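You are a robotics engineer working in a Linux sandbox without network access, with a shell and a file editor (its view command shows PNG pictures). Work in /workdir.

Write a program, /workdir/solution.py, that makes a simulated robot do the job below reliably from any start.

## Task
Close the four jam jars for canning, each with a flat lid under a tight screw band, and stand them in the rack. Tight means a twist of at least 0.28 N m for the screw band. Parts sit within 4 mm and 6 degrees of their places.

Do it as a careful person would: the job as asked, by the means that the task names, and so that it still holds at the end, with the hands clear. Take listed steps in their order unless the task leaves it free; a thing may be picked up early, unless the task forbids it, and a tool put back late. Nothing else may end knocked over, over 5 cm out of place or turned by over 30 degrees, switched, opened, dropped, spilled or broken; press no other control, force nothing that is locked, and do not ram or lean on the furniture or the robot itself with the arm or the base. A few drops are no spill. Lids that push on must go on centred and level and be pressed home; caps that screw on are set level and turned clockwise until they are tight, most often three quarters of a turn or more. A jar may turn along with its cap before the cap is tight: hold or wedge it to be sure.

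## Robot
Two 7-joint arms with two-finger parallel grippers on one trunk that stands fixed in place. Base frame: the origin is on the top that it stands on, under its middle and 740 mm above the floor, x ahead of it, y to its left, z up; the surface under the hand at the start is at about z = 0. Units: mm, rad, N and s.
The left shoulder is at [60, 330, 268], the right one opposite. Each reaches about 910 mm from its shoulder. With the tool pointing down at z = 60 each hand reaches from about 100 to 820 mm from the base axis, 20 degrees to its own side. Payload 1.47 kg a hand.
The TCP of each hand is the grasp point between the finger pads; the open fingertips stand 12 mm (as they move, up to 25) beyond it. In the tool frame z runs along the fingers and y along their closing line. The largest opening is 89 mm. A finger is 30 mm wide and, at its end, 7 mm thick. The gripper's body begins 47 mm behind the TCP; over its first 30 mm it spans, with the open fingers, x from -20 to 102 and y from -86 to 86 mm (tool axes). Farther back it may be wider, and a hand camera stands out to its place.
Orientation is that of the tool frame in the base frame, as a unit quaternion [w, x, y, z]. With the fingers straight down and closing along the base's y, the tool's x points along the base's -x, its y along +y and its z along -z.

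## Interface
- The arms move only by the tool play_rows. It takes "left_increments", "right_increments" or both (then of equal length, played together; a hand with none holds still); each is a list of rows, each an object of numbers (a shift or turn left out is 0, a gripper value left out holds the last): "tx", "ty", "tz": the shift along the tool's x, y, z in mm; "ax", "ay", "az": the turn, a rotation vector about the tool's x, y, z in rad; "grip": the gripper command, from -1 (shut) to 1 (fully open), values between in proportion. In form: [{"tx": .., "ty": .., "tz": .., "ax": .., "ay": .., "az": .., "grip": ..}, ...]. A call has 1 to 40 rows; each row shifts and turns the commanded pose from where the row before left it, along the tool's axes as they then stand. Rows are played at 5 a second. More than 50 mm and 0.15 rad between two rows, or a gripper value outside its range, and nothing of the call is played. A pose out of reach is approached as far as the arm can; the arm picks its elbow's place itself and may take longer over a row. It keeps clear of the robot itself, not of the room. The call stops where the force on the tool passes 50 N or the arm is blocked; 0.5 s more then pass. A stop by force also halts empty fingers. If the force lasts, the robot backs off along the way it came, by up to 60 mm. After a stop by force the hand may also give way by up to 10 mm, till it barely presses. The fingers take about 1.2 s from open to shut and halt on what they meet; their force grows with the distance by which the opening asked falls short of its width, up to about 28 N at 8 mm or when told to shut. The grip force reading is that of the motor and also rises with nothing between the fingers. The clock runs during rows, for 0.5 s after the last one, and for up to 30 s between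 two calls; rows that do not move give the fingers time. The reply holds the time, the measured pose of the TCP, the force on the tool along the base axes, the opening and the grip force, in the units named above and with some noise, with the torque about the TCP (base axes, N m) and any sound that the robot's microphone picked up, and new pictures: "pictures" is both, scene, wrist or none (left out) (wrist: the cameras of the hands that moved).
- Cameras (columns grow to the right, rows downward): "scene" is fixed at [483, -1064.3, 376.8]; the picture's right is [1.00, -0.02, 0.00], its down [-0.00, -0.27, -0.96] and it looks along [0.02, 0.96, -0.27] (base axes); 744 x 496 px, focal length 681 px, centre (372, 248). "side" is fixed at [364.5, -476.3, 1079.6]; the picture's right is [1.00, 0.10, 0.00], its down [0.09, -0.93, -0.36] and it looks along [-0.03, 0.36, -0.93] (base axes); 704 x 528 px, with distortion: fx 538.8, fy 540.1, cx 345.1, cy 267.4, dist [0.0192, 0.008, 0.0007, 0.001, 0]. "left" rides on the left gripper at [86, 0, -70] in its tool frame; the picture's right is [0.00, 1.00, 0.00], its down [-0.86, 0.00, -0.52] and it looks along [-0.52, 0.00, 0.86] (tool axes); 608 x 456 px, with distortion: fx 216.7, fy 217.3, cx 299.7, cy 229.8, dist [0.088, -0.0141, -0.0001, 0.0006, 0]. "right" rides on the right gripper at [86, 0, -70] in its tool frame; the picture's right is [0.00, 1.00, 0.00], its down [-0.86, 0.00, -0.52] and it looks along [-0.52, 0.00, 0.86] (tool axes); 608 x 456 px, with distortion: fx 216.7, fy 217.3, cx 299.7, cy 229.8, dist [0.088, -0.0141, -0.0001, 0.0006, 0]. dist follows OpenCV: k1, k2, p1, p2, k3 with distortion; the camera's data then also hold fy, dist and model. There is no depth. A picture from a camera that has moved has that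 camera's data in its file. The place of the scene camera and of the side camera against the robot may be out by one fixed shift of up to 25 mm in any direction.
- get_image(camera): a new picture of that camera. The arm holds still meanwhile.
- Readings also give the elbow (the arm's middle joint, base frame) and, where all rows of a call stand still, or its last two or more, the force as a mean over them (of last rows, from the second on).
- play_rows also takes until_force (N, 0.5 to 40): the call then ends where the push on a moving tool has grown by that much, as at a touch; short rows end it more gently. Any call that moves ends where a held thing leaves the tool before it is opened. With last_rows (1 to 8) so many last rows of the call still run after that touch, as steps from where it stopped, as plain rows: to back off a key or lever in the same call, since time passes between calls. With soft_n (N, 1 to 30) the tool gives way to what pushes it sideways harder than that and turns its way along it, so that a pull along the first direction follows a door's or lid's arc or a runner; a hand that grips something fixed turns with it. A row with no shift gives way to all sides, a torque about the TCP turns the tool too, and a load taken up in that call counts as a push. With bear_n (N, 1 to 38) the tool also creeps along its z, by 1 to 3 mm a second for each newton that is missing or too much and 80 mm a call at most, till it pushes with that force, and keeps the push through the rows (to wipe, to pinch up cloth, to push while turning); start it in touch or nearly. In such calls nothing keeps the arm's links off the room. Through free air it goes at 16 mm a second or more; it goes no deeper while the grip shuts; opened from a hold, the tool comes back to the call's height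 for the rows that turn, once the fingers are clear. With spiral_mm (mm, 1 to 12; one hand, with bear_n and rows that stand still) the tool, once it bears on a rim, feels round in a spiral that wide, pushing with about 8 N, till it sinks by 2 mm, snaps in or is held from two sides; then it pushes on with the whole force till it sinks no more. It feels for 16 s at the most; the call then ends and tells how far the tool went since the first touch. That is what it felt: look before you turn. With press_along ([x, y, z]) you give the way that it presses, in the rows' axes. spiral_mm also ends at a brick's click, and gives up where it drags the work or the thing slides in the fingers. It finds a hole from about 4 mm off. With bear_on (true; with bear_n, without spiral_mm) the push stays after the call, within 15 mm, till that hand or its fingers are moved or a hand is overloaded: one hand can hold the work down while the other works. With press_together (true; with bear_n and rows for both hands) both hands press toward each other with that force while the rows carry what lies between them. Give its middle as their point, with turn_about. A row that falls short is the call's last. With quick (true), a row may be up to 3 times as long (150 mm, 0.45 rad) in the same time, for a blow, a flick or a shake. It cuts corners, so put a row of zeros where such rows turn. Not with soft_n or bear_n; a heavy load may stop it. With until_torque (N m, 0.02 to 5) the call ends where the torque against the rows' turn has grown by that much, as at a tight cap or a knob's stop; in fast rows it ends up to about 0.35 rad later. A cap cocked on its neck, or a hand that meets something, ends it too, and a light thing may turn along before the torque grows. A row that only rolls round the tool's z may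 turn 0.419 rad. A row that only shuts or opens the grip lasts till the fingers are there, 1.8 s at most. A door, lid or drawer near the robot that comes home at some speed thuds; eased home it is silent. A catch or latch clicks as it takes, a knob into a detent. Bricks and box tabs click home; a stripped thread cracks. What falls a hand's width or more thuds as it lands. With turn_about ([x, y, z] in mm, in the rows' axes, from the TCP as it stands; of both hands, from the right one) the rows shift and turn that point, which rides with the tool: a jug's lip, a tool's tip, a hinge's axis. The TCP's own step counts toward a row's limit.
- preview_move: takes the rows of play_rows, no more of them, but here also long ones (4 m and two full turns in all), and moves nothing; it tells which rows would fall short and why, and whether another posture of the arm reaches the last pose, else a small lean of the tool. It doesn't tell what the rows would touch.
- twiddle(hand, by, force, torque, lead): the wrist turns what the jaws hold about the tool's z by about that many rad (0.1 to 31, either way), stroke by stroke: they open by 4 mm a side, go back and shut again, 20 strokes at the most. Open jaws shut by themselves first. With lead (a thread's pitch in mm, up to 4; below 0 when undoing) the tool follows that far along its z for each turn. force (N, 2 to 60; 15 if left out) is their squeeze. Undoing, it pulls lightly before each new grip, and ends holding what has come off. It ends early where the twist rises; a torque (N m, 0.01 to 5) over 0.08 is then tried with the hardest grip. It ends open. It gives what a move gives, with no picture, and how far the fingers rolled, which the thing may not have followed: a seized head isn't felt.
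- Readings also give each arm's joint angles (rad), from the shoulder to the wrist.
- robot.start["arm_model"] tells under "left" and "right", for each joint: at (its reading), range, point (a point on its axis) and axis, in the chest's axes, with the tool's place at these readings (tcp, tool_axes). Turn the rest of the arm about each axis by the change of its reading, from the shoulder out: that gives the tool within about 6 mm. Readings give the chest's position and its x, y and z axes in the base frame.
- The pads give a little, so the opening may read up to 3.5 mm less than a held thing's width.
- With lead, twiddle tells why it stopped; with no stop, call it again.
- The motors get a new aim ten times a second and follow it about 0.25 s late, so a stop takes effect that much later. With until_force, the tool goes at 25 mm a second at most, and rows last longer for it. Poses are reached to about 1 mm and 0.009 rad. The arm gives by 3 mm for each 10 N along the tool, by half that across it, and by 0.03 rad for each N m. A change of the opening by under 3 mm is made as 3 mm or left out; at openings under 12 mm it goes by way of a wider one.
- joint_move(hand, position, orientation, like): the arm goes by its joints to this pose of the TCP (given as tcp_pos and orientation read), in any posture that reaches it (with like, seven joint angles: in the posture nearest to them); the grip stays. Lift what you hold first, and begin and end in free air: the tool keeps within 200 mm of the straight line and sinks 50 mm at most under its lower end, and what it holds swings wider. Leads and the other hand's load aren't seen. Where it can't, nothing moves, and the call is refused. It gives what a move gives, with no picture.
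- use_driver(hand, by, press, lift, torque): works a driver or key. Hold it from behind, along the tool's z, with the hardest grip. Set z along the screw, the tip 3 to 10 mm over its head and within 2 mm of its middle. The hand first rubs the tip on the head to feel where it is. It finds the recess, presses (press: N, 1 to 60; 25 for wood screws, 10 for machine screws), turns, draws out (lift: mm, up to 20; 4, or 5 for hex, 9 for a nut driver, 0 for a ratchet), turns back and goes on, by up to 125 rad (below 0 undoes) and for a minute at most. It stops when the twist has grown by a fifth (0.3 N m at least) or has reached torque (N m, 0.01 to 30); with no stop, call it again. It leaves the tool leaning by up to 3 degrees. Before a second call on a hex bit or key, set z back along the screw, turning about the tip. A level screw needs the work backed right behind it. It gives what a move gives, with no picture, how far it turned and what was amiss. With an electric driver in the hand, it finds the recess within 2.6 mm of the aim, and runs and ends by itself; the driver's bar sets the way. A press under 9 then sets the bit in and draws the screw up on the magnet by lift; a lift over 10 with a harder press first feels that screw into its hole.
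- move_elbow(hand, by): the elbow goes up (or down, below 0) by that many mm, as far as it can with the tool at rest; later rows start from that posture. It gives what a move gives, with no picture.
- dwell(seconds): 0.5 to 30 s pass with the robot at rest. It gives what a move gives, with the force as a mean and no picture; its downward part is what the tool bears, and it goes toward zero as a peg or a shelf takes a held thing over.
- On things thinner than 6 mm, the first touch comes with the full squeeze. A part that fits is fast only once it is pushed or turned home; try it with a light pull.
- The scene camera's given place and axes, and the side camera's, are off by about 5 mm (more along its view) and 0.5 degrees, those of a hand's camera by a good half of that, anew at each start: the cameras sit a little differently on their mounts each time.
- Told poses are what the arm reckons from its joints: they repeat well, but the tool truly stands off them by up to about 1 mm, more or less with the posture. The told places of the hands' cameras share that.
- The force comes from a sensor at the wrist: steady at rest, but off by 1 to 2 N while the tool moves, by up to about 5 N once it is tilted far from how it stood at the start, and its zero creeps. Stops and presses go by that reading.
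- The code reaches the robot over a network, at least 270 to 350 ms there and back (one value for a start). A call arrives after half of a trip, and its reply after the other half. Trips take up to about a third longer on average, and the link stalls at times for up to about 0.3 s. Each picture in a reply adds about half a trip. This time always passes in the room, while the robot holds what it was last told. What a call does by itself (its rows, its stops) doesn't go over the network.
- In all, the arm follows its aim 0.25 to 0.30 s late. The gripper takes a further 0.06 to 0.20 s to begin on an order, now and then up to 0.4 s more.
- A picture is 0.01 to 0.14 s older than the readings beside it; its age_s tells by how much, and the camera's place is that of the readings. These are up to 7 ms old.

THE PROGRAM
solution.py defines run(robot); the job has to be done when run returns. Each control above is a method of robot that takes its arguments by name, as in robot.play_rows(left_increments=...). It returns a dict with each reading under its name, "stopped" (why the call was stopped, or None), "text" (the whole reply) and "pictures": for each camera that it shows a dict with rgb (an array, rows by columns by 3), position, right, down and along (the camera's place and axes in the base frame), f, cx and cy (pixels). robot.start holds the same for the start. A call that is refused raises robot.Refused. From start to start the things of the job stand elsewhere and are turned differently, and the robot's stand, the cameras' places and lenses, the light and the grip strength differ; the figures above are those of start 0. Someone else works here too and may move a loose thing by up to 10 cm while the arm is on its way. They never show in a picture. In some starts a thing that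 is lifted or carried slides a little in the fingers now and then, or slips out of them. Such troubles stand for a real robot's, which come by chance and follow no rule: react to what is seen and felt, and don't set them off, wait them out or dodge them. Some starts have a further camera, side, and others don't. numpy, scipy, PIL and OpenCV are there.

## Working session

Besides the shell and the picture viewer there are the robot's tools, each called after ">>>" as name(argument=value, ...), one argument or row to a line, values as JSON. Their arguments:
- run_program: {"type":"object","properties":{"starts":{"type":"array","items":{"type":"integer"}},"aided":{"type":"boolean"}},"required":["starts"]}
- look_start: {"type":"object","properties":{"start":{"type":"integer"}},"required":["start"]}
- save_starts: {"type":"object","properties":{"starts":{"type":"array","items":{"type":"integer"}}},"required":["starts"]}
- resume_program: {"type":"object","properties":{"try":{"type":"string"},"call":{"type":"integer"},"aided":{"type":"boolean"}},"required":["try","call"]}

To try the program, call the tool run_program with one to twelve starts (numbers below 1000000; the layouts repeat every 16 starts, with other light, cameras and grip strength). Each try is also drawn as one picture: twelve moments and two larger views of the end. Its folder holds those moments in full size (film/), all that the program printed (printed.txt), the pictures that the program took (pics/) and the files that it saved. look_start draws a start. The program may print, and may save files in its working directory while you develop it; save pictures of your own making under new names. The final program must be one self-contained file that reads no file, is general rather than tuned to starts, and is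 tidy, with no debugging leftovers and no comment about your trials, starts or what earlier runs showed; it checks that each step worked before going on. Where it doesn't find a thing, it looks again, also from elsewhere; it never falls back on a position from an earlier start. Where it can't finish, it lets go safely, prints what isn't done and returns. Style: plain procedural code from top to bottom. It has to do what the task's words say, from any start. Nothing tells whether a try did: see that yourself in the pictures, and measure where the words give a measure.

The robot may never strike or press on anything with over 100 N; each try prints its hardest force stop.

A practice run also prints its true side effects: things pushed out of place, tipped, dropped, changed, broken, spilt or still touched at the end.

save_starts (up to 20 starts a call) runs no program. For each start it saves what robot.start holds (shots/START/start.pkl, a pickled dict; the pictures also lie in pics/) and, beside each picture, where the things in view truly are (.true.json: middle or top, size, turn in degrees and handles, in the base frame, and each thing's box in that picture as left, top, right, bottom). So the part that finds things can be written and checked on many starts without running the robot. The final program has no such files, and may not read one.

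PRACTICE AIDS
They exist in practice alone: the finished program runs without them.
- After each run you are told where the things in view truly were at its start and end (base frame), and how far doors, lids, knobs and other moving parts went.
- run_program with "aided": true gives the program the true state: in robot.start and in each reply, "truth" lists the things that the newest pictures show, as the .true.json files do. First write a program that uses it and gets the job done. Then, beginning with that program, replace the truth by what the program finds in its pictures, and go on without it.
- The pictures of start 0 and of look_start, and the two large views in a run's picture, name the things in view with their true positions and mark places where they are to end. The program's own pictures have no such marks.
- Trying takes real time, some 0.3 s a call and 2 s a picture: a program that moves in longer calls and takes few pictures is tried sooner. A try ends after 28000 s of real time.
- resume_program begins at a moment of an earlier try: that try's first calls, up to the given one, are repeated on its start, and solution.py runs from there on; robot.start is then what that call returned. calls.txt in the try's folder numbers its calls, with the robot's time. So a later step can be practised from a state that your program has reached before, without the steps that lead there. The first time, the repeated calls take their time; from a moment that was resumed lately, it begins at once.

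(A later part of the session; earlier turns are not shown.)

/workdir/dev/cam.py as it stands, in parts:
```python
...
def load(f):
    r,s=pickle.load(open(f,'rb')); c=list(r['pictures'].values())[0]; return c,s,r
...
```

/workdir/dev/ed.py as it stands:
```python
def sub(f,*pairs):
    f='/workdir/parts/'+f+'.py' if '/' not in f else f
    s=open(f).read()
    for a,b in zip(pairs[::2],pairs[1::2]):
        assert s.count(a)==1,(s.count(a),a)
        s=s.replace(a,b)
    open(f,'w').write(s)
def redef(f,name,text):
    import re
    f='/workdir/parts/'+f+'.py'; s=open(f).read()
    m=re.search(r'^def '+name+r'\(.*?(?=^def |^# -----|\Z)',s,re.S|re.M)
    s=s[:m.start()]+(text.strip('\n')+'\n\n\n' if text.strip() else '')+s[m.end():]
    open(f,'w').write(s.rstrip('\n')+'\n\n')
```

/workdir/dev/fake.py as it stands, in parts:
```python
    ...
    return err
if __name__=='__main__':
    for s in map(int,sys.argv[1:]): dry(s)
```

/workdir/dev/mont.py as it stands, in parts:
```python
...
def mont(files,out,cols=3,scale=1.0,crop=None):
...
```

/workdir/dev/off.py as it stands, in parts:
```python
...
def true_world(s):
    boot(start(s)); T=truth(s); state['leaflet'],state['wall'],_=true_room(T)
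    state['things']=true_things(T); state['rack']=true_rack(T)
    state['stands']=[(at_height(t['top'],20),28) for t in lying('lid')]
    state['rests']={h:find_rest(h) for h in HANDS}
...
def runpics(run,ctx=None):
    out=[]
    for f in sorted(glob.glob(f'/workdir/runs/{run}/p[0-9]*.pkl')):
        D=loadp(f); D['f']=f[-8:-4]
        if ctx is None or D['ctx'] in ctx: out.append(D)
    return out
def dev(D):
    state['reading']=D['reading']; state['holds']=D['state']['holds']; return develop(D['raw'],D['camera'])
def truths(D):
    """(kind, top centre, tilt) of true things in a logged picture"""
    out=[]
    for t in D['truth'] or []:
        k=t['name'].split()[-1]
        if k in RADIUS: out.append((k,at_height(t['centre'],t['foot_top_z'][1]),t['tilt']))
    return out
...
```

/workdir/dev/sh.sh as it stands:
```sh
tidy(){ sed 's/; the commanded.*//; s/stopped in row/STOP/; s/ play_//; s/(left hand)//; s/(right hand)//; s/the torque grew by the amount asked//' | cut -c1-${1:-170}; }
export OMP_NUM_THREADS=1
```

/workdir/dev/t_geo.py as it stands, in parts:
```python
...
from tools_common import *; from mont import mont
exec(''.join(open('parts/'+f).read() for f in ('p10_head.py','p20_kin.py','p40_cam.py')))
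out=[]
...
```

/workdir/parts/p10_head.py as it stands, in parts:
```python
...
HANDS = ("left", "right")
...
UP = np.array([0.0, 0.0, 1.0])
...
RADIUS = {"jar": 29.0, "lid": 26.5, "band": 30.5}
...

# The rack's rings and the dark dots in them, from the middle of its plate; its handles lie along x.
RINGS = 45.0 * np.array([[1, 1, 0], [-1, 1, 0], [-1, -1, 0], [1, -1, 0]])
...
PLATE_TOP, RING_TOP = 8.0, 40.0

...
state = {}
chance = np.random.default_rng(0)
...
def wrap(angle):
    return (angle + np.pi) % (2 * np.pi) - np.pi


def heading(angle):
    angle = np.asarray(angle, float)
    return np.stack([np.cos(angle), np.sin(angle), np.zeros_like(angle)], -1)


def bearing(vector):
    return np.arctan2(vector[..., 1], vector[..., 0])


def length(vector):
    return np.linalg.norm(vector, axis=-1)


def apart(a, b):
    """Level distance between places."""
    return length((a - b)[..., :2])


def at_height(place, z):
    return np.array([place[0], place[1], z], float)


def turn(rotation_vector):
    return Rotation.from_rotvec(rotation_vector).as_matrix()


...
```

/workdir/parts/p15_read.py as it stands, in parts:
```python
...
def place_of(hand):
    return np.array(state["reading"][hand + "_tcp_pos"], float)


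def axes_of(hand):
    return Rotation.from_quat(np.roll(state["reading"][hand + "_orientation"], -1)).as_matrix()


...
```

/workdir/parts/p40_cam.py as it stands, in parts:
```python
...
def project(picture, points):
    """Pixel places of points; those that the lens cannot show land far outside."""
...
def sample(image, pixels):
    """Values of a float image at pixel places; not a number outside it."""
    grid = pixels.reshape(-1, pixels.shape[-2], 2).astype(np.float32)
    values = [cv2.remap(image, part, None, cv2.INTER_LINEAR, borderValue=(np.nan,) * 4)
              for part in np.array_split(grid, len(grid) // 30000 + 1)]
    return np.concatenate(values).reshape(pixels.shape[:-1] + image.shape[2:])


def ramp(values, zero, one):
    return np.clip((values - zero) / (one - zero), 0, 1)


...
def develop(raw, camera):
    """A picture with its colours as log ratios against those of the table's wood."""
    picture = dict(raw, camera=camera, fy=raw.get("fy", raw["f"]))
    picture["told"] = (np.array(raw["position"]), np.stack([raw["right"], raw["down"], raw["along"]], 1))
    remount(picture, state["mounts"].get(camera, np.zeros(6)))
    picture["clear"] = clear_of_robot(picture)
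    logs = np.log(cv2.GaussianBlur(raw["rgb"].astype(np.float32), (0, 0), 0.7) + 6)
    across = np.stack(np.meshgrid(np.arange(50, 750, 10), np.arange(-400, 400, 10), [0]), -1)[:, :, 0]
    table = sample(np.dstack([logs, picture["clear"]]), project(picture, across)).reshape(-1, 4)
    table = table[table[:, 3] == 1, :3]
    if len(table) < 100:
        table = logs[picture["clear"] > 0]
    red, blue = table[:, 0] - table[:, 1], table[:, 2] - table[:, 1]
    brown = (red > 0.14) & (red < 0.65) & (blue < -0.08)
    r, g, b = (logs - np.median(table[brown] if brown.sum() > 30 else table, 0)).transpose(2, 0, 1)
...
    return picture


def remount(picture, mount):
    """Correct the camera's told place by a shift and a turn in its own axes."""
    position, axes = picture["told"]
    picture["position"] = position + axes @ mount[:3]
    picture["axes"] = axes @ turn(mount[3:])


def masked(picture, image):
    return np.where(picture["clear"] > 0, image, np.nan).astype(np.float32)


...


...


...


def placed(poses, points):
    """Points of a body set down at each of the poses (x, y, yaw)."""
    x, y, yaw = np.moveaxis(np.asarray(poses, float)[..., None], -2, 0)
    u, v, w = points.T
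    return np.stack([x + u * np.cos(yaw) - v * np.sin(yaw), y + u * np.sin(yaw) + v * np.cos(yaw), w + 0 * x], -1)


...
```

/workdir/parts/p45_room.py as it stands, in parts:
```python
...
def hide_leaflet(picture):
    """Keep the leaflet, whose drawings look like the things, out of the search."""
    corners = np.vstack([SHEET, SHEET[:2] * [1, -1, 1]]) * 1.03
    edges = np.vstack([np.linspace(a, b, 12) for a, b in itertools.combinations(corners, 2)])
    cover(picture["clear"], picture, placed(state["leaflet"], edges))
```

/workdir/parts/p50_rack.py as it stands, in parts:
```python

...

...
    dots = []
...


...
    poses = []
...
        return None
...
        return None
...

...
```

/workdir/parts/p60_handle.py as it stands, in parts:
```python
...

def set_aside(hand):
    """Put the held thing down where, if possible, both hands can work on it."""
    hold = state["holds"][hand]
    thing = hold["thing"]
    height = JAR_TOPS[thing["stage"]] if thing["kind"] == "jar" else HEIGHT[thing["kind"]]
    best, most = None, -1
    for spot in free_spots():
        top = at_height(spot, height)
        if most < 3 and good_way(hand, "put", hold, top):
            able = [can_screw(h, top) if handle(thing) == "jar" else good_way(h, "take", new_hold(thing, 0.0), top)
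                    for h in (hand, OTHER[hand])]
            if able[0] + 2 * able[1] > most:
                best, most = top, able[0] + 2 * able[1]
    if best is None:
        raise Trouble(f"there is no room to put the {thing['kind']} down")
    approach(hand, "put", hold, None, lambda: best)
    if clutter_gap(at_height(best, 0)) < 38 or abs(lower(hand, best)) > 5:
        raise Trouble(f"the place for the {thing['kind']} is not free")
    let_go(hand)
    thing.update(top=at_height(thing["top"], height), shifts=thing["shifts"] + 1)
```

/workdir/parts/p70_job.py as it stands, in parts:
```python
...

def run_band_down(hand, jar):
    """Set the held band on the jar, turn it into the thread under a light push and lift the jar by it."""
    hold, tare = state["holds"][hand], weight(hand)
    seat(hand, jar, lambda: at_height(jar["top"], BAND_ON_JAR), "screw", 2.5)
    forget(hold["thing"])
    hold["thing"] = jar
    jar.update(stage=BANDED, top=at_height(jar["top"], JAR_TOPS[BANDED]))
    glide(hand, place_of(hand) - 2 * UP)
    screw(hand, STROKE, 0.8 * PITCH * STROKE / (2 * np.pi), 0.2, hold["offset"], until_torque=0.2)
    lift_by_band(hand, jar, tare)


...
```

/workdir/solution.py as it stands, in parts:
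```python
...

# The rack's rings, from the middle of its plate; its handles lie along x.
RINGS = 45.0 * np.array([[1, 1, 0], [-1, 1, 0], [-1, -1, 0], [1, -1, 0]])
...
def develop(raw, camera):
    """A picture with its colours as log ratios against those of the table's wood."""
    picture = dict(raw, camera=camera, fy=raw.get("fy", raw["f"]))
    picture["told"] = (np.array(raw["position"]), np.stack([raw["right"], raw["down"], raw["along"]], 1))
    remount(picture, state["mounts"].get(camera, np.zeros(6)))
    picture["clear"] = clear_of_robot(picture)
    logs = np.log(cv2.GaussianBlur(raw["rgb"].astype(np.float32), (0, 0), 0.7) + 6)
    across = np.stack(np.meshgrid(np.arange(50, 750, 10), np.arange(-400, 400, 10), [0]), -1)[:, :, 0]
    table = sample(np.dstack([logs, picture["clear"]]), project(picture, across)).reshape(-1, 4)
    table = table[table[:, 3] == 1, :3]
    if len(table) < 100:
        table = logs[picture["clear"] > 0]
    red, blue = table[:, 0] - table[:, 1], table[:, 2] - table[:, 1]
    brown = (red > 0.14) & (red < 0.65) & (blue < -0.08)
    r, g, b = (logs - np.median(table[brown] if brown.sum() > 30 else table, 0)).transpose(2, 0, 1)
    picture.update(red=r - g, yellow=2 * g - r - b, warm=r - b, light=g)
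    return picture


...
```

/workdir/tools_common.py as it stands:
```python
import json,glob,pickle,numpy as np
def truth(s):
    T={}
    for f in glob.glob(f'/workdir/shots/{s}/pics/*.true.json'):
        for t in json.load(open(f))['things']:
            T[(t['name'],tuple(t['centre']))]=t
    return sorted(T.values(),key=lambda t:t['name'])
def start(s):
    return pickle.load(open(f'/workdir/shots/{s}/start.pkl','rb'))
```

View /workdir/view/m.png

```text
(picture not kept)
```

```bash
cd /workdir && . dev/sh.sh && python - <<'E'
import sys; sys.path.insert(0,'dev')
from ed import *
sub('p40_cam','''    picture.update(red=r - g, yellow=2 * g - r - b, warm=r - b, light=g)
    return picture
''','''    red, yellow, warm = r - g, 2 * g - r - b, r - b
    picture.update(red=red, yellow=yellow, warm=warm, light=g,
                   gold=ramp(yellow, 0.08, 0.18) * ramp(red, 0.02, -0.04), jam=ramp(yellow, -0.12, -0.25),
                   steel=ramp(warm, -0.2, -0.5) * ramp(np.abs(yellow + 0.03), 0.19, 0.1) * ramp(g, -0.7, -0.2))
    return picture
''','''def placed(poses''','''def patch(middle, reach, cell):
    """A level square grid of points."""
    steps = np.arange(-reach, reach + cell / 2, cell)
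    return middle + np.stack(np.meshgrid(steps, steps, [0.0]), -1)[:, :, 0]


def ring_mean(values, inner, outer):
    """For each cell of a grid, the mean over a ring round it; not a number where much of the ring is unseen."""
    radii = length(patch(0, int(outer), 1))
    ring = ((radii >= inner) & (radii <= outer)).astype(np.float32)
    total, seen = (cv2.filter2D(layer.astype(np.float32), -1, ring / ring.sum(), borderType=cv2.BORDER_CONSTANT)
                   for layer in (np.nan_to_num(values), np.isfinite(values)))
    return total / np.where(seen > 0.7, seen, np.nan)


def peaks(scores, least, spacing):
    """Cells of a grid whose score is the best far around, the highest first."""
    scores = np.nan_to_num(scores) + 1e-6 * chance.random(scores.shape)
    cells = np.argwhere((scores > least) & (scores == ndimage.maximum_filter(scores, 2 * int(spacing) + 1)))
    return sorted(map(tuple, cells), key=lambda cell: -scores[cell])


def placed(poses''')
sub('p10_head','''PLATE_TOP, RING_TOP''','''DOTS = (RINGS[:, None] + RINGS * 12 / 45).reshape(-1, 3) + 8.0 * UP
PLATE_TOP, RING_TOP''',"# The rack's rings, from","# The rack's rings and the dark dots in them, from")
open('parts/p50_rack.py','w').write('''
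# ---------------------------------------------------------------- the rack

def find_dots(picture, middle, reach):
    """Places, at the height of the rack's plate, of dark dots on steel."""
    grid = patch(at_height(middle, DOTS[0, 2]), reach, 1.0)
    pixels = project(picture, grid)
    light, steel = (sample(masked(picture, picture[name]), pixels) for name in ("light", "steel"))
    around = ring_mean(light, 6.5, 9.5)
    dots = []
    for row, column in peaks((around - ring_mean(light, 0, 3.5)) * (ring_mean(steel, 6.5, 9.5) > 0.5), 0.6, 8):
        window = np.s_[max(row - 7, 0):row + 8, max(column - 7, 0):column + 8]
        dark = np.nan_to_num(ramp(np.exp(light[window] - around[row, column]), 0.65, 0.35))
        if dark.sum() > 15:
            dots.append(np.average(grid[window].reshape(-1, 3), 0, dark.ravel()))
    return np.reshape(dots, (-1, 3))


def fit_rack(picture, middle, reach):
    """The rack's pose in a picture with the pixel places and the numbers of its dots, or None."""
    dots = find_dots(picture, middle, reach)
    poses = []
    for a, b in np.argwhere(np.abs(cdist(dots, dots) - apart(DOTS[0], DOTS[1])) < 3):
        for k in range(4):
            yaw = bearing(dots[b] - dots[a]) - bearing(DOTS[(k + 1) % 4] - DOTS[k])
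            poses.append([*(dots[a] - placed([0, 0, yaw], DOTS)[k])[:2], yaw])
    if not poses:
        return None
    poses = np.array(poses)
    poses[:, 2] = middle[2] + wrap(4 * (poses[:, 2] - middle[2])) / 4
    gaps = length(placed(poses, DOTS)[:, :, None] - dots)
    plate = project(picture, placed(poses, patch(PLATE_TOP * UP, 70, 14).reshape(-1, 3)))
    wood = np.nan_to_num(sample(masked(picture, np.hypot(picture["red"], picture["yellow"]) < 0.1), plate)).mean(1)
    best = (ramp(gaps.min(2), 10, 3).sum(1) - 6 * wood - apart(poses, middle) / reach).argmax()
    numbers = np.flatnonzero(gaps[best].min(1) < 8)
    if len(numbers) < 3 or wood[best] > 0.25:
        return None
    dots = dots[gaps[best, numbers].argmin(1)]
    pose = least_squares(lambda tried: (placed(tried, DOTS[numbers]) - dots).ravel(), poses[best],
                         loss="soft_l1", f_scale=0.4, x_scale=[1, 1, 0.02]).x
    return {"pose": pose, "pixels": project(picture, dots), "numbers": numbers, "picture": picture}


def fit_mount(fits):
    """The correction to a camera's mount with which its views of the rack agree, the rack's pose and the error left."""
    def errors(tried):
        for fit in fits:
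            remount(fit["picture"], tried[:6])
        return np.concatenate([*((project(fit["picture"], placed(tried[6:], DOTS[fit["numbers"]])) - fit["pixels"]).ravel()
                                 for fit in fits), 0.2 * tried[:6] / scales[:6]])

    scales = np.array([3, 3, 3, 0.006, 0.006, 0.006, 3, 3, 0.02])
    best = least_squares(errors, [0] * 6 + list(fits[0]["pose"]), loss="soft_l1", f_scale=0.25, x_scale=scales).x
    return best[:6], best[6:], np.percentile(np.abs(errors(best)), 80)


def turn_to_handles(pictures, pose):
    """The rack's pose, a quarter turn on where that puts its wire handles along x."""
    wires = np.array(list(itertools.product((-113, 113), range(-24, 25, 4), [51.0])))
    poses = np.array([pose, pose + np.pi / 2 * UP])
    return poses[np.argmax(sum(np.nan_to_num(sample(masked(picture, cv2.dilate(picture["steel"], np.ones((5, 5)))),
                                                    project(picture, placed(poses, wires)))).sum(1)
                               for picture in pictures))]
''')
E
cat > dev/t_rack.py <<'E'
import sys; sys.path.insert(0,'/workdir/dev')
from off import *
M={}
for s in range(8):
    true_world(s); R=state['rack']; Ds=runpics(f'007_start{s}',('survey','calib','stow')); M[s]={}
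    t0=time.time(); out=[]
    for D in Ds:
        if D['ctx']!='survey': continue
        P=dev(D); hide_leaflet(P); f=fit_rack(P,at_height(P['position'],0),450)
        out.append('-' if f is None else f"{len(f['numbers'])}:{apart(f['pose'],R):.0f}")
    print(s,'survey',out,round(time.time()-t0,1))
    for h in HANDS:
        Ps=[dev(D) for D in Ds if D['ctx']=='calib' and D['camera']==h]
        fits=[f for f in (fit_rack(P,R*[1,1,0],200) for P in Ps) if f]
        m,pose,e=fit_mount(fits); pose=turn_to_handles(Ps,pose); M[s][h]=m
        print('  ',h,[len(f['numbers']) for f in fits],m[:3],np.degrees(m[3:]),'rack err',(pose-R)[:2],round(np.degrees(wrap(2*(pose-R)[2])/2),1),'res',round(e,2))
    state['mounts']=M[s]
    for D in Ds:
        if D['ctx']=='stow': f=fit_rack(dev(D),R,220); print('      stow',f and (len(f['numbers']),(f['pose']-pose)[:2],round(np.degrees(wrap(2*(f['pose']-pose)[2])/2),1)),end='')
    print()
pickle.dump(M,open('/workdir/dev/mounts007.pkl','wb'))
E
python dev/t_rack.py | sed 's/np.float64//g; s/array//g'
```

```text
0 survey ['6:3', '-', '-', '13:4', '10:4', '-', '10:2', '7:4', '12:6'] 2.1
   left [15, 15, 15, 15] [ 0.04 -1.39 -3.08] [-0.03  0.1   0.07] rack err [0.61 0.69] 0.1 res 0.18
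   right [15, 15, 15, 15] [0.09 1.47 1.09] [-0.18  0.01 -0.01] rack err [ 0.52 -1.06] 0.2 res 0.17
      stow (8, ([-0.34, -0.35]), (0.0))      stow (12, ([ 0.06, -0.26]), (-0.0))
1 survey ['9:4', '-', '4:4', '13:2', '-', '12:3', '-', '10:2', '13:2'] 2.1
   left [14, 14, 14, 15] [-2.96  0.75 -2.64] [-0.06  0.13  0.14] rack err [-0.59  0.78] -0.6 res 0.17
   right [15, 14, 16, 15] [ 2.22  0.92 -2.38] [-0.03 -0.03 -0.11] rack err [-0.71 -0.12] -0.6 res 0.2
      stow (12, ([0.16, 0.93]), (0.0))      stow (8, ([0.37, 1.08]), (-0.2))
2 survey ['13:0', '8:4', '13:4', '12:3', '10:6', '-', '12:8', '4:7', '11:6'] 2.0
   left [15, 15, 15, 15] [ 0.83 -0.16 -1.23] [0.   0.15 0.02] rack err [-0.3   1.99] 0.2 res 0.15
   right [15, 15, 15, 15] [5.28 0.16 3.25] [-0.28  0.08 -0.02] rack err [-0.74  0.03] -0.1 res 0.15

3 survey ['16:4', '-', '8:2', '15:4', '15:3', '-', '9:2', '-', '16:3'] 2.0
   left [15, 16, 15, 15] [-1.97 -0.5  -0.53] [0.08 0.4  0.2 ] rack err [-0.2  -0.32] 0.2 res 0.15
   right [15, 15, 15, 15] [-0.41 -2.29 -5.5 ] [-0.39  0.13  0.1 ] rack err [0.08 0.98] -0.2 res 0.21
      stow (9, ([0.04, 0.04]), (0.0))      stow (12, ([-0.1 , -0.16]), (0.0))      stow (11, ([ 0.08, -0.35]), (0.0))      stow (7, ([-0.02,  0.18]), (0.0))      stow (7, ([ 0.19, -0.36]), (-0.0))      stow (6, ([ 0.11, -0.15]), (0.5))      stow (5, ([-2.15, -1.2 ]), (-1.6))      stow (3, ([-21.58, -45.01]), (-18.1))
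4 survey ['12:4', '11:6', '-', '12:2', '6:2', '10:3', '-', '12:2', '10:4'] 2.0
   left [15, 16, 15, 15] [-0.93 -2.26  4.54] [-0.02  0.03  0.09] rack err [ 0.65 -0.76] 0.5 res 0.3
   right [16, 15, 15, 15] [-0.94 -2.79  1.05] [-0.06  0.19  0.15] rack err [ 0.28 -0.14] 0.1 res 0.21

5 survey ['14:5', '3:121', '11:1', '16:0', '16:2', '15:1', '-', '5:1', '14:0'] 2.0
   left [15, 16, 15, 15] [-1.86 -1.55 -3.2 ] [-0.22 -0.01  0.06] rack err [-1.23 -0.46] -0.0 res 0.19
   right [15, 15, 15, 15] [ 0.22 -3.35 -1.52] [-0.38  0.02 -0.02] rack err [-0.14 -0.63] 0.0 res 0.21
      stow (9, ([ 0.16, -0.22]), (0.0))      stow (12, ([ 0.09, -0.08]), (-0.0))      stow (11, ([ 0.13, -0.17]), (-0.0))      stow (8, ([0.38, 0.03]), (0.2))
6 survey ['16:4', '16:3', '15:1', '14:2', '6:3', '-', '3:5', '8:3', '11:2'] 1.9
   left [15, 16, 15, 15] [-1.4  -1.69  0.65] [-0.42  0.36  0.21] rack err [ 0.48 -0.87] 0.0 res 0.23
   right [15, 15, 15, 15] [-3.53 -0.79 -1.72] [-0.15  0.07  0.13] rack err [-0.58 -0.64] -0.4 res 0.2

7 survey ['13:4', '-', '-', '16:6', '16:6', '5:1', '8:3', '-', '12:7'] 2.0
   left [15, 15, 15, 15] [1.26 0.32 1.55] [0.08 0.26 0.1 ] rack err [0.08 0.1 ] 0.0 res 0.2
   right [16, 15, 15, 15] [ 0.02 -1.73 -3.27] [-0.19  0.48  0.34] rack err [0.31 1.43] 0.1 res 0.23
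      stow (9, ([ 0.3 , -0.16]), (0.0))      stow (12, ([ 0.12, -0.1 ]), (0.0))
```

```bash
cd /workdir && . dev/sh.sh && cat >> dev/off.py <<'E'
def run7(s,ctx=None):
    true_world(s); state['mounts']=pickle.load(open('/workdir/dev/mounts007.pkl','rb'))[s]; return runpics(f'007_start{s}',ctx)
def crop(P,c,half=65,k=3,circles=()):
    u,v=project(P,np.array([c]))[0].round().astype(int); im=cv2.copyMakeBorder(P['rgb'],300,300,300,300,0)[v+300-half:v+300+half,u+300-half:u+300+half]
    im=cv2.resize(im,None,fx=k,fy=k,interpolation=cv2.INTER_CUBIC)
    for pts in circles:
        for q in (project(P,pts)-[u-half,v-half]+.5)*k-.5: cv2.circle(im,(int(round(q[0])),int(round(q[1]))),1,(0,255,255),-1)
    return im
circ=lambda c,r,n=24:c+r*heading(np.arange(n)*2*np.pi/n)
E
cat > /tmp/t5.py <<'E'
import sys; sys.path.insert(0,'/workdir/dev')
from off import *
ims=[]
for s in range(8):
    for D in run7(s,('put_lid','take')):
        t=D['target']
        if t['kind']=='jar' and t['stage']==0:
            P=dev(D); ims.append(crop(P,at_height(t['top'],55),60,3,[circ(at_height(t['top'],67),23.5,12)]))
print(len(ims)); mont(ims[:20],'/workdir/view/m.png',5)
E
python /tmp/t5.py
```

```text
20
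```

View /workdir/view/m.png

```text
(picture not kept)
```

```bash
cd /workdir && . dev/sh.sh && python - <<'E'
import sys; sys.path.insert(0,'dev')
from ed import *
sub('p40_cam','''warm=warm, light=g,
''','''warm=warm, light=g, tones=np.exp(np.dstack([r, g, b])),
''')
open('parts/p55_things.py','w').write('''
# ---------------------------------------------------------------- jars, lids and bands

def edge_points(picture, kind, top, axes, reach):
    """Rays to the sharpest edges near a thing's expected rims, each with its rim's radius and depth."""
    spokes = heading(np.arange(0, 2 * np.pi, 0.08)) @ axes.T
    facing = (spokes * (picture["position"] - top - RADIUS[kind] * spokes)).sum(1) > 0
    steps, found = np.arange(-reach, reach + 0.01, 0.1), []
    for mix, radius, near, far in RIMS[kind]:
        depths = np.where(facing, near, far)
        points = top - depths[:, None, None] * axes[:, 2] + (radius + steps)[:, None] * spokes[:, None]
        profiles = sample(picture["tones"], project(picture, points)) @ mix
        falls = np.nan_to_num(-ndimage.gaussian_filter1d(profiles, 5, order=1, mode="nearest"))
        rays = points[np.arange(len(spokes)), falls.argmax(1)] - picture["position"]
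        found.append(np.column_stack([rays, np.full(len(rays), radius), depths])[falls.max(1) > 0.003])
    return np.vstack(found), len(RIMS[kind]) * len(spokes)


def trace(picture, kind, top, axes=np.eye(3), free=2):
    """Fit a thing's rims to a picture: its top, its axes and the share of the rims that fits.

    The first so many of x, y, z, the tilt about y and the tilt about x are free.
    """
    def errors(change):
        change = np.pad(change, (0, 5 - free))
        normal = (axes @ turn([change[4], change[3], 0]))[:, 2]
        middles = top + axes @ change[:3] - edges[:, 4:] * normal - picture["position"]
        return length(edges[:, :3] * (middles @ normal / (edges[:, :3] @ normal))[:, None] - middles) - edges[:, 3]

    for reach in (5.5, 3.0, 2.0):
        edges, count = edge_points(picture, kind, top, axes, reach)
        if len(edges) < count / 4:
            return top, axes, 0.0
        fit = least_squares(errors, np.zeros(free), loss="cauchy", f_scale=reach / 7, x_scale=[1, 1, 1, 0.03, 0.03][:free])
        change = np.pad(fit.x, (0, 5 - free))
        top, axes = top + axes @ change[:3], axes @ turn([change[4], change[3], 0])
    return top, axes, (np.abs(fit.fun) < 0.7).sum() / count
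''')
sub('p10_head','''# The rack's rings''','''# The rims that show in a picture: the mix of colours that falls outward across
# each, its radius, and how far below the top its near and its far half lie.
RIMS = {"jar": (((0.3, -0.5, -0.5), 22.7, 0.0, 9.0), ((-1, 0, 1), 26.5, 9.0, 0.0)),
        "lid": (((-1, 2, -1), 26.5, 2.0, 0.0),),
        "band": (((-1, 0, 1), 30.5, 0.0, 0.0), ((1, 0, -1), 22.0, 0.0, 0.0))}

# The rack's rings''')
E
cat > dev/t_trace.py <<'E'
import sys; sys.path.insert(0,'/workdir/dev')
import off; from off import *
import os
if not os.path.exists('/tmp/samples.pkl'):
    S=[]
    for s in range(8):
        for D in run7(s,('put_lid','take','run_band_down','stow','set_aside','tighten','calib')):
            P=dev(D); h=D['camera']; T=truths(D); P={k:P[k] for k in ('tones','position','axes','dist','cx','cy','f','fy','clear')}
            for k,c,tilt in T:
                if any(apart(c,c2)<10 and c2[2]>c[2] for _,c2,_ in T): continue
                held=c[2]>100; d=c-P['position']
                if not held and (-d[2]/length(d)<0.72 or np.nan_to_num(sample(P['clear'].astype('f'),project(P,circ(c,34)))).min()<1): continue
                if not held and D['state']['holds'][h] and (c-place_of(h))@axes_of(h)[:,0]<20: continue
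                S.append(dict(s=s,f=D['f'],P=P,k=k,c=c,held=held,tilt=tilt,axes=axes_of(h)*[1,-1,-1],tcp=place_of(h),hold=D['state']['holds'][h]))
    pickle.dump(S,open('/tmp/samples.pkl','wb'))
S=pickle.load(open('/tmp/samples.pkl','rb'))
def grp(x): return (x['k'],'held' if x['held'] else 'high' if x['c'][2]>50 else 'low')
def report(free=2):
    for g in sorted(set(map(grp,S))):
        E=[]
        for x in S:
            if grp(x)!=g: continue
            t,a,q=trace(x['P'],x['k'],x['c']+[1.5,-1.5,0],free=free); u=heading(bearing(x['c']-x['P']['position']))
            E.append([(t-x['c'])@u,(t-x['c'])@np.cross(UP,u),(t-x['c'])[2],q])
        E=np.array(E); print(g,len(E),'med',np.median(E,0),'sd',E.std(0),'max',np.abs(E[:,:3]).max(0),'minq',np.sort(E[:,3])[:3])
if __name__=='__main__': report(); report(3)
E
python dev/t_trace.py
```

```text
('band', 'held') 37 med [-0.48  0.13  0.    0.81] sd [0.77 0.67 0.   0.08] max [2.73 2.15 0.  ] minq [0.58 0.59 0.72]
('band', 'high') 12 med [-0.64  0.13  0.    0.94] sd [0.88 0.51 0.   0.08] max [2.16 1.01 0.  ] minq [0.72 0.79 0.87]
('band', 'low') 43 med [-1.07  0.02  0.    0.94] sd [0.96 0.9  0.   0.07] max [2.3  2.11 0.  ] minq [0.66 0.77 0.77]
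('jar', 'held') 3 med [ 0.03 -0.29  0.    0.65] sd [0.29 0.66 0.   0.05] max [0.55 1.27 0.  ] minq [0.58 0.65 0.7 ]
('jar', 'high') 28 med [-0.15 -0.28  0.    0.53] sd [0.75 0.92 0.   0.06] max [1.66 1.99 0.  ] minq [0.43 0.46 0.46]
('lid', 'held') 17 med [0.14 0.4  0.   0.87] sd [0.9  0.77 0.   0.1 ] max [1.99 1.3  0.  ] minq [0.61 0.76 0.78]
('lid', 'high') 28 med [-0.09  0.18  0.    0.99] sd [0.61 0.73 0.   0.05] max [1.22 2.13 0.  ] minq [0.78 0.84 0.9 ]
('lid', 'low') 36 med [-0.31  0.17  0.    0.96] sd [0.72 0.91 0.   0.11] max [1.42 2.13 0.  ] minq [0.47 0.65 0.72]
('band', 'held') 37 med [-0.06  0.13 -0.59  0.89] sd [0.64 0.71 0.45 0.06] max [1.77 2.24 1.86] minq [0.62 0.78 0.81]
('band', 'high') 12 med [-0.17  0.29 -0.7   0.97] sd [0.82 0.5  0.84 0.07] max [1.54 1.02 2.2 ] minq [0.78 0.81 0.86]
('band', 'low') 43 med [ 0.12  0.03 -1.7   0.97] sd [0.81 0.92 0.61 0.06] max [2.72 2.11 3.38] minq [0.7  0.8  0.85]
('jar', 'held') 3 med [ 0.94 -0.16 -0.97  0.72] sd [0.8  0.62 0.13 0.11] max [1.73 1.14 1.13] minq [0.51 0.72 0.74]
('jar', 'high') 28 med [ 0.01 -0.23 -2.45  0.65] sd [0.76 0.81 0.88 0.05] max [1.78 1.52 3.46] minq [0.54 0.54 0.54]
('lid', 'held') 17 med [ 1.19  0.37 -0.8   0.96] sd [0.81 0.79 0.49 0.05] max [2.69 1.35 1.83] minq [0.78 0.89 0.91]
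('lid', 'high') 28 med [-0.46  0.22  0.72  1.  ] sd [0.72 0.74 0.62 0.04] max [1.67 2.15 2.38] minq [0.78 0.9  0.96]
('lid', 'low') 36 med [-0.95  0.12  1.05  0.99] sd [1.3  0.84 1.73 0.08] max [6.96 1.69 7.75] minq [0.61 0.82 0.84]
```

```bash
cd /workdir && . dev/sh.sh && cat > /tmp/t6.py <<'E'
import sys; sys.path.insert(0,'/workdir/dev')
from t_trace import *
# mean radial edge offsets by angle from the camera side, true centre
for g in sorted(set(map(grp,S))):
    if g==('jar','held'): continue
    rows=[]
    for x in S:
        if grp(x)!=g or x['tilt']>2: continue
        P=x['P']; c=x['c']; E,_=edge_points(P,x['k'],c,np.eye(3),3.5)
        m=c-E[:,4:]*UP-P['position']; d=E[:,:3]*(m[:,2]/E[:,2])[:,None]-m
        a=np.abs(wrap(bearing(d)-bearing(P['position']-c))); ob=apart(P['position'],c)/(P['position']-c)[2]
        rows.append(np.column_stack([E[:,3],a,length(d),np.full(len(a),ob)]))
    R=np.vstack(rows); print(g,'z',np.unique([x['c'][2] for x in S if grp(x)==g])[:6])
    for r in np.unique(R[:,0]):
        for lo,hi in ((0,.38),(.38,2)):
            Q=R[(R[:,0]==r)&(R[:,3]>lo)&(R[:,3]<hi)]
            if len(Q)>100: print('   ',r,'obl %.2f'%Q[:,3].mean(),len(Q)//79,np.array([np.median(Q[(Q[:,1]//(np.pi/8))==b,2]) for b in range(8)]).round(1))
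E
python /tmp/t6.py
```

```text
('band', 'held') z [122. 123. 125. 126. 127. 190.]
    22.0 obl 1.09 36 [22.5 22.4 22.4 22.1 21.8 21.5 21.6 21.4]
    30.5 obl 1.09 36 [31.7 31.  30.3 29.7 29.8 30.  30.  30. ]
('band', 'high') z [88. 89.]
    22.0 obl 0.59 12 [22.7 22.7 22.5 22.3 22.2 21.9 21.5 21.2]
    30.5 obl 0.59 12 [30.9 30.6 30.2 30.  30.1 30.  29.7 29.7]
('band', 'low') z [15.]
    22.0 obl 0.20 3 [21.5 21.4 21.6 21.5 21.7 22.  22.  22. ]
    22.0 obl 0.67 40 [22.9 22.6 22.3 22.  21.7 21.3 20.7 20.4]
    30.5 obl 0.20 3 [30.  30.  30.  30.2 30.4 30.6 30.8 30.8]
    30.5 obl 0.67 40 [31.5 31.1 30.6 30.2 30.  29.7 29.5 29.3]
('jar', 'high') z [76.]
    22.7 obl 0.28 21 [22.4 23.6 24.3 24.6 24.6 24.9 24.6 23.4]
    22.7 obl 0.63 7 [23.  23.3 23.  23.5 24.9 24.9 23.5 23.6]
    26.5 obl 0.28 21 [26.8 26.7 26.4 26.  25.7 25.5 25.4 25.6]
    26.5 obl 0.63 7 [26.1 26.2 26.7 26.4 25.6 25.3 25.6 25.6]
('lid', 'held') z [117. 118.]
    26.5 obl 1.00 17 [25.6 26.1 26.3 26.4 26.3 26.4 26.4 26.4]
('lid', 'high') z [78.]
    26.5 obl 0.30 13 [26.6 26.7 26.7 26.6 26.6 26.5 26.5 26.5]
    26.5 obl 0.61 15 [26.8 26.8 26.7 26.6 26.6 26.7 26.7 26.6]
('lid', 'low') z [25.]
    26.5 obl 0.14 3 [26.4 26.4 26.7 26.6 26.6 26.8 26.6 26.9]
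    26.5 obl 0.55 32 [26.8 26.9 26.9 26.8 26.7 26.6 26.3 26.2]
```

```bash
cd /workdir && . dev/sh.sh && cat > /tmp/t7.py <<'E'
import sys; sys.path.insert(0,'/workdir/dev')
import t_trace; from t_trace import *
J=[x for x in S if grp(x)==('jar','high')]
def ev(r):
    off.RIMS['jar']=r; E=[]
    for x in J:
        t,a,q=trace(x['P'],'jar',x['c']+[2.5,-2.5,0]); t2=trace(x['P'],'jar',x['c']-[2.5,-2.5,0])[0]; u=heading(bearing(x['c']-x['P']['position'])); E.append([(t-x['c'])@u,(t-x['c'])@np.cross(UP,u),q,apart(t,t2),apart(x['c'],x['P']['position'])>60])
    E=np.array(E); print([k[1:] for k in r],'steep',E[E[:,4]==0].mean(0)[:4],'obl',E[E[:,4]>0].mean(0)[:4],'sd',E.std(0)[:2],'minq %.2f'%E[:,2].min(),'%.2f'%E[:,3].max())
A=(0.3,-0.5,-0.5);B=(-1,0,1)
for r in ((23,0,4),(23.3,1,5),(23.6,2,6),(23,0,2)): ev(((A,*r),))
for r in ((25.7,6,0),(25.7,7,0.5),(26,8,1.5)): ev(((B,*r),))
for r in ((22.3,0,3),(22.3,0,5),(22.6,0,6)): ev((((1,0,-1),*r),))
ev(((A,23.3,1,5),(B,25.7,7,0.5)))
ev((((1,0,-1),22.3,0,4),(B,25.7,7,0.5)))
E
python /tmp/t7.py
```

```text
[(23, 0, 4)] steep [-1.05 -0.09  0.72  0.59] obl [-0.5  -0.38  0.75  1.  ] sd [1.62 0.82] minq 0.53 4.11
[(23.3, 1, 5)] steep [-0.96 -0.09  0.74  0.65] obl [ 0.14 -0.34  0.74  1.04] sd [1.57 0.79] minq 0.54 4.24
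[(23.6, 2, 6)] steep [-0.67 -0.09  0.73  0.34] obl [ 0.22 -0.09  0.71  1.68] sd [1.63 0.78] minq 0.51 4.78
[(23, 0, 2)] steep [-1.57 -0.12  0.71  0.59] obl [-0.79 -0.27  0.73  1.32] sd [1.45 0.75] minq 0.58 4.86
[(25.7, 6, 0)] steep [-0.86 -0.02  0.85  0.11] obl [-0.49 -0.32  0.64  0.45] sd [0.88 0.82] minq 0.53 2.38
[(25.7, 7, 0.5)] steep [-0.77 -0.02  0.79  0.17] obl [-0.11 -0.33  0.63  0.46] sd [0.97 0.83] minq 0.53 2.43
[(26, 8, 1.5)] steep [-0.43  0.    0.88  0.01] obl [ 0.14 -0.3   0.66  0.48] sd [0.89 0.8 ] minq 0.54 2.05
[(22.3, 0, 3)] steep [-0.12  0.06  0.65  0.17] obl [-0.56 -0.51  0.65  0.83] sd [1.11 0.98] minq 0.47 3.24
[(22.3, 0, 5)] steep [ 0.04 -0.01  0.51  0.59] obl [-0.1  -0.28  0.53  0.69] sd [1.06 1.17] minq 0.41 3.15
[(22.6, 0, 6)] steep [0.31 0.03 0.51 0.55] obl [ 0.2  -0.2   0.55  0.81] sd [1.03 1.06] minq 0.37 3.05
[(23.3, 1, 5), (25.7, 7, 0.5)] steep [-0.58 -0.04  0.56  0.13] obl [ 0.44 -0.33  0.65  0.02] sd [1.07 0.85] minq 0.42 1.30
[(22.3, 0, 4), (25.7, 7, 0.5)] steep [-0.25 -0.03  0.6   0.04] obl [-0.31 -0.38  0.55  0.18] sd [0.92 0.81] minq 0.46 1.38
```

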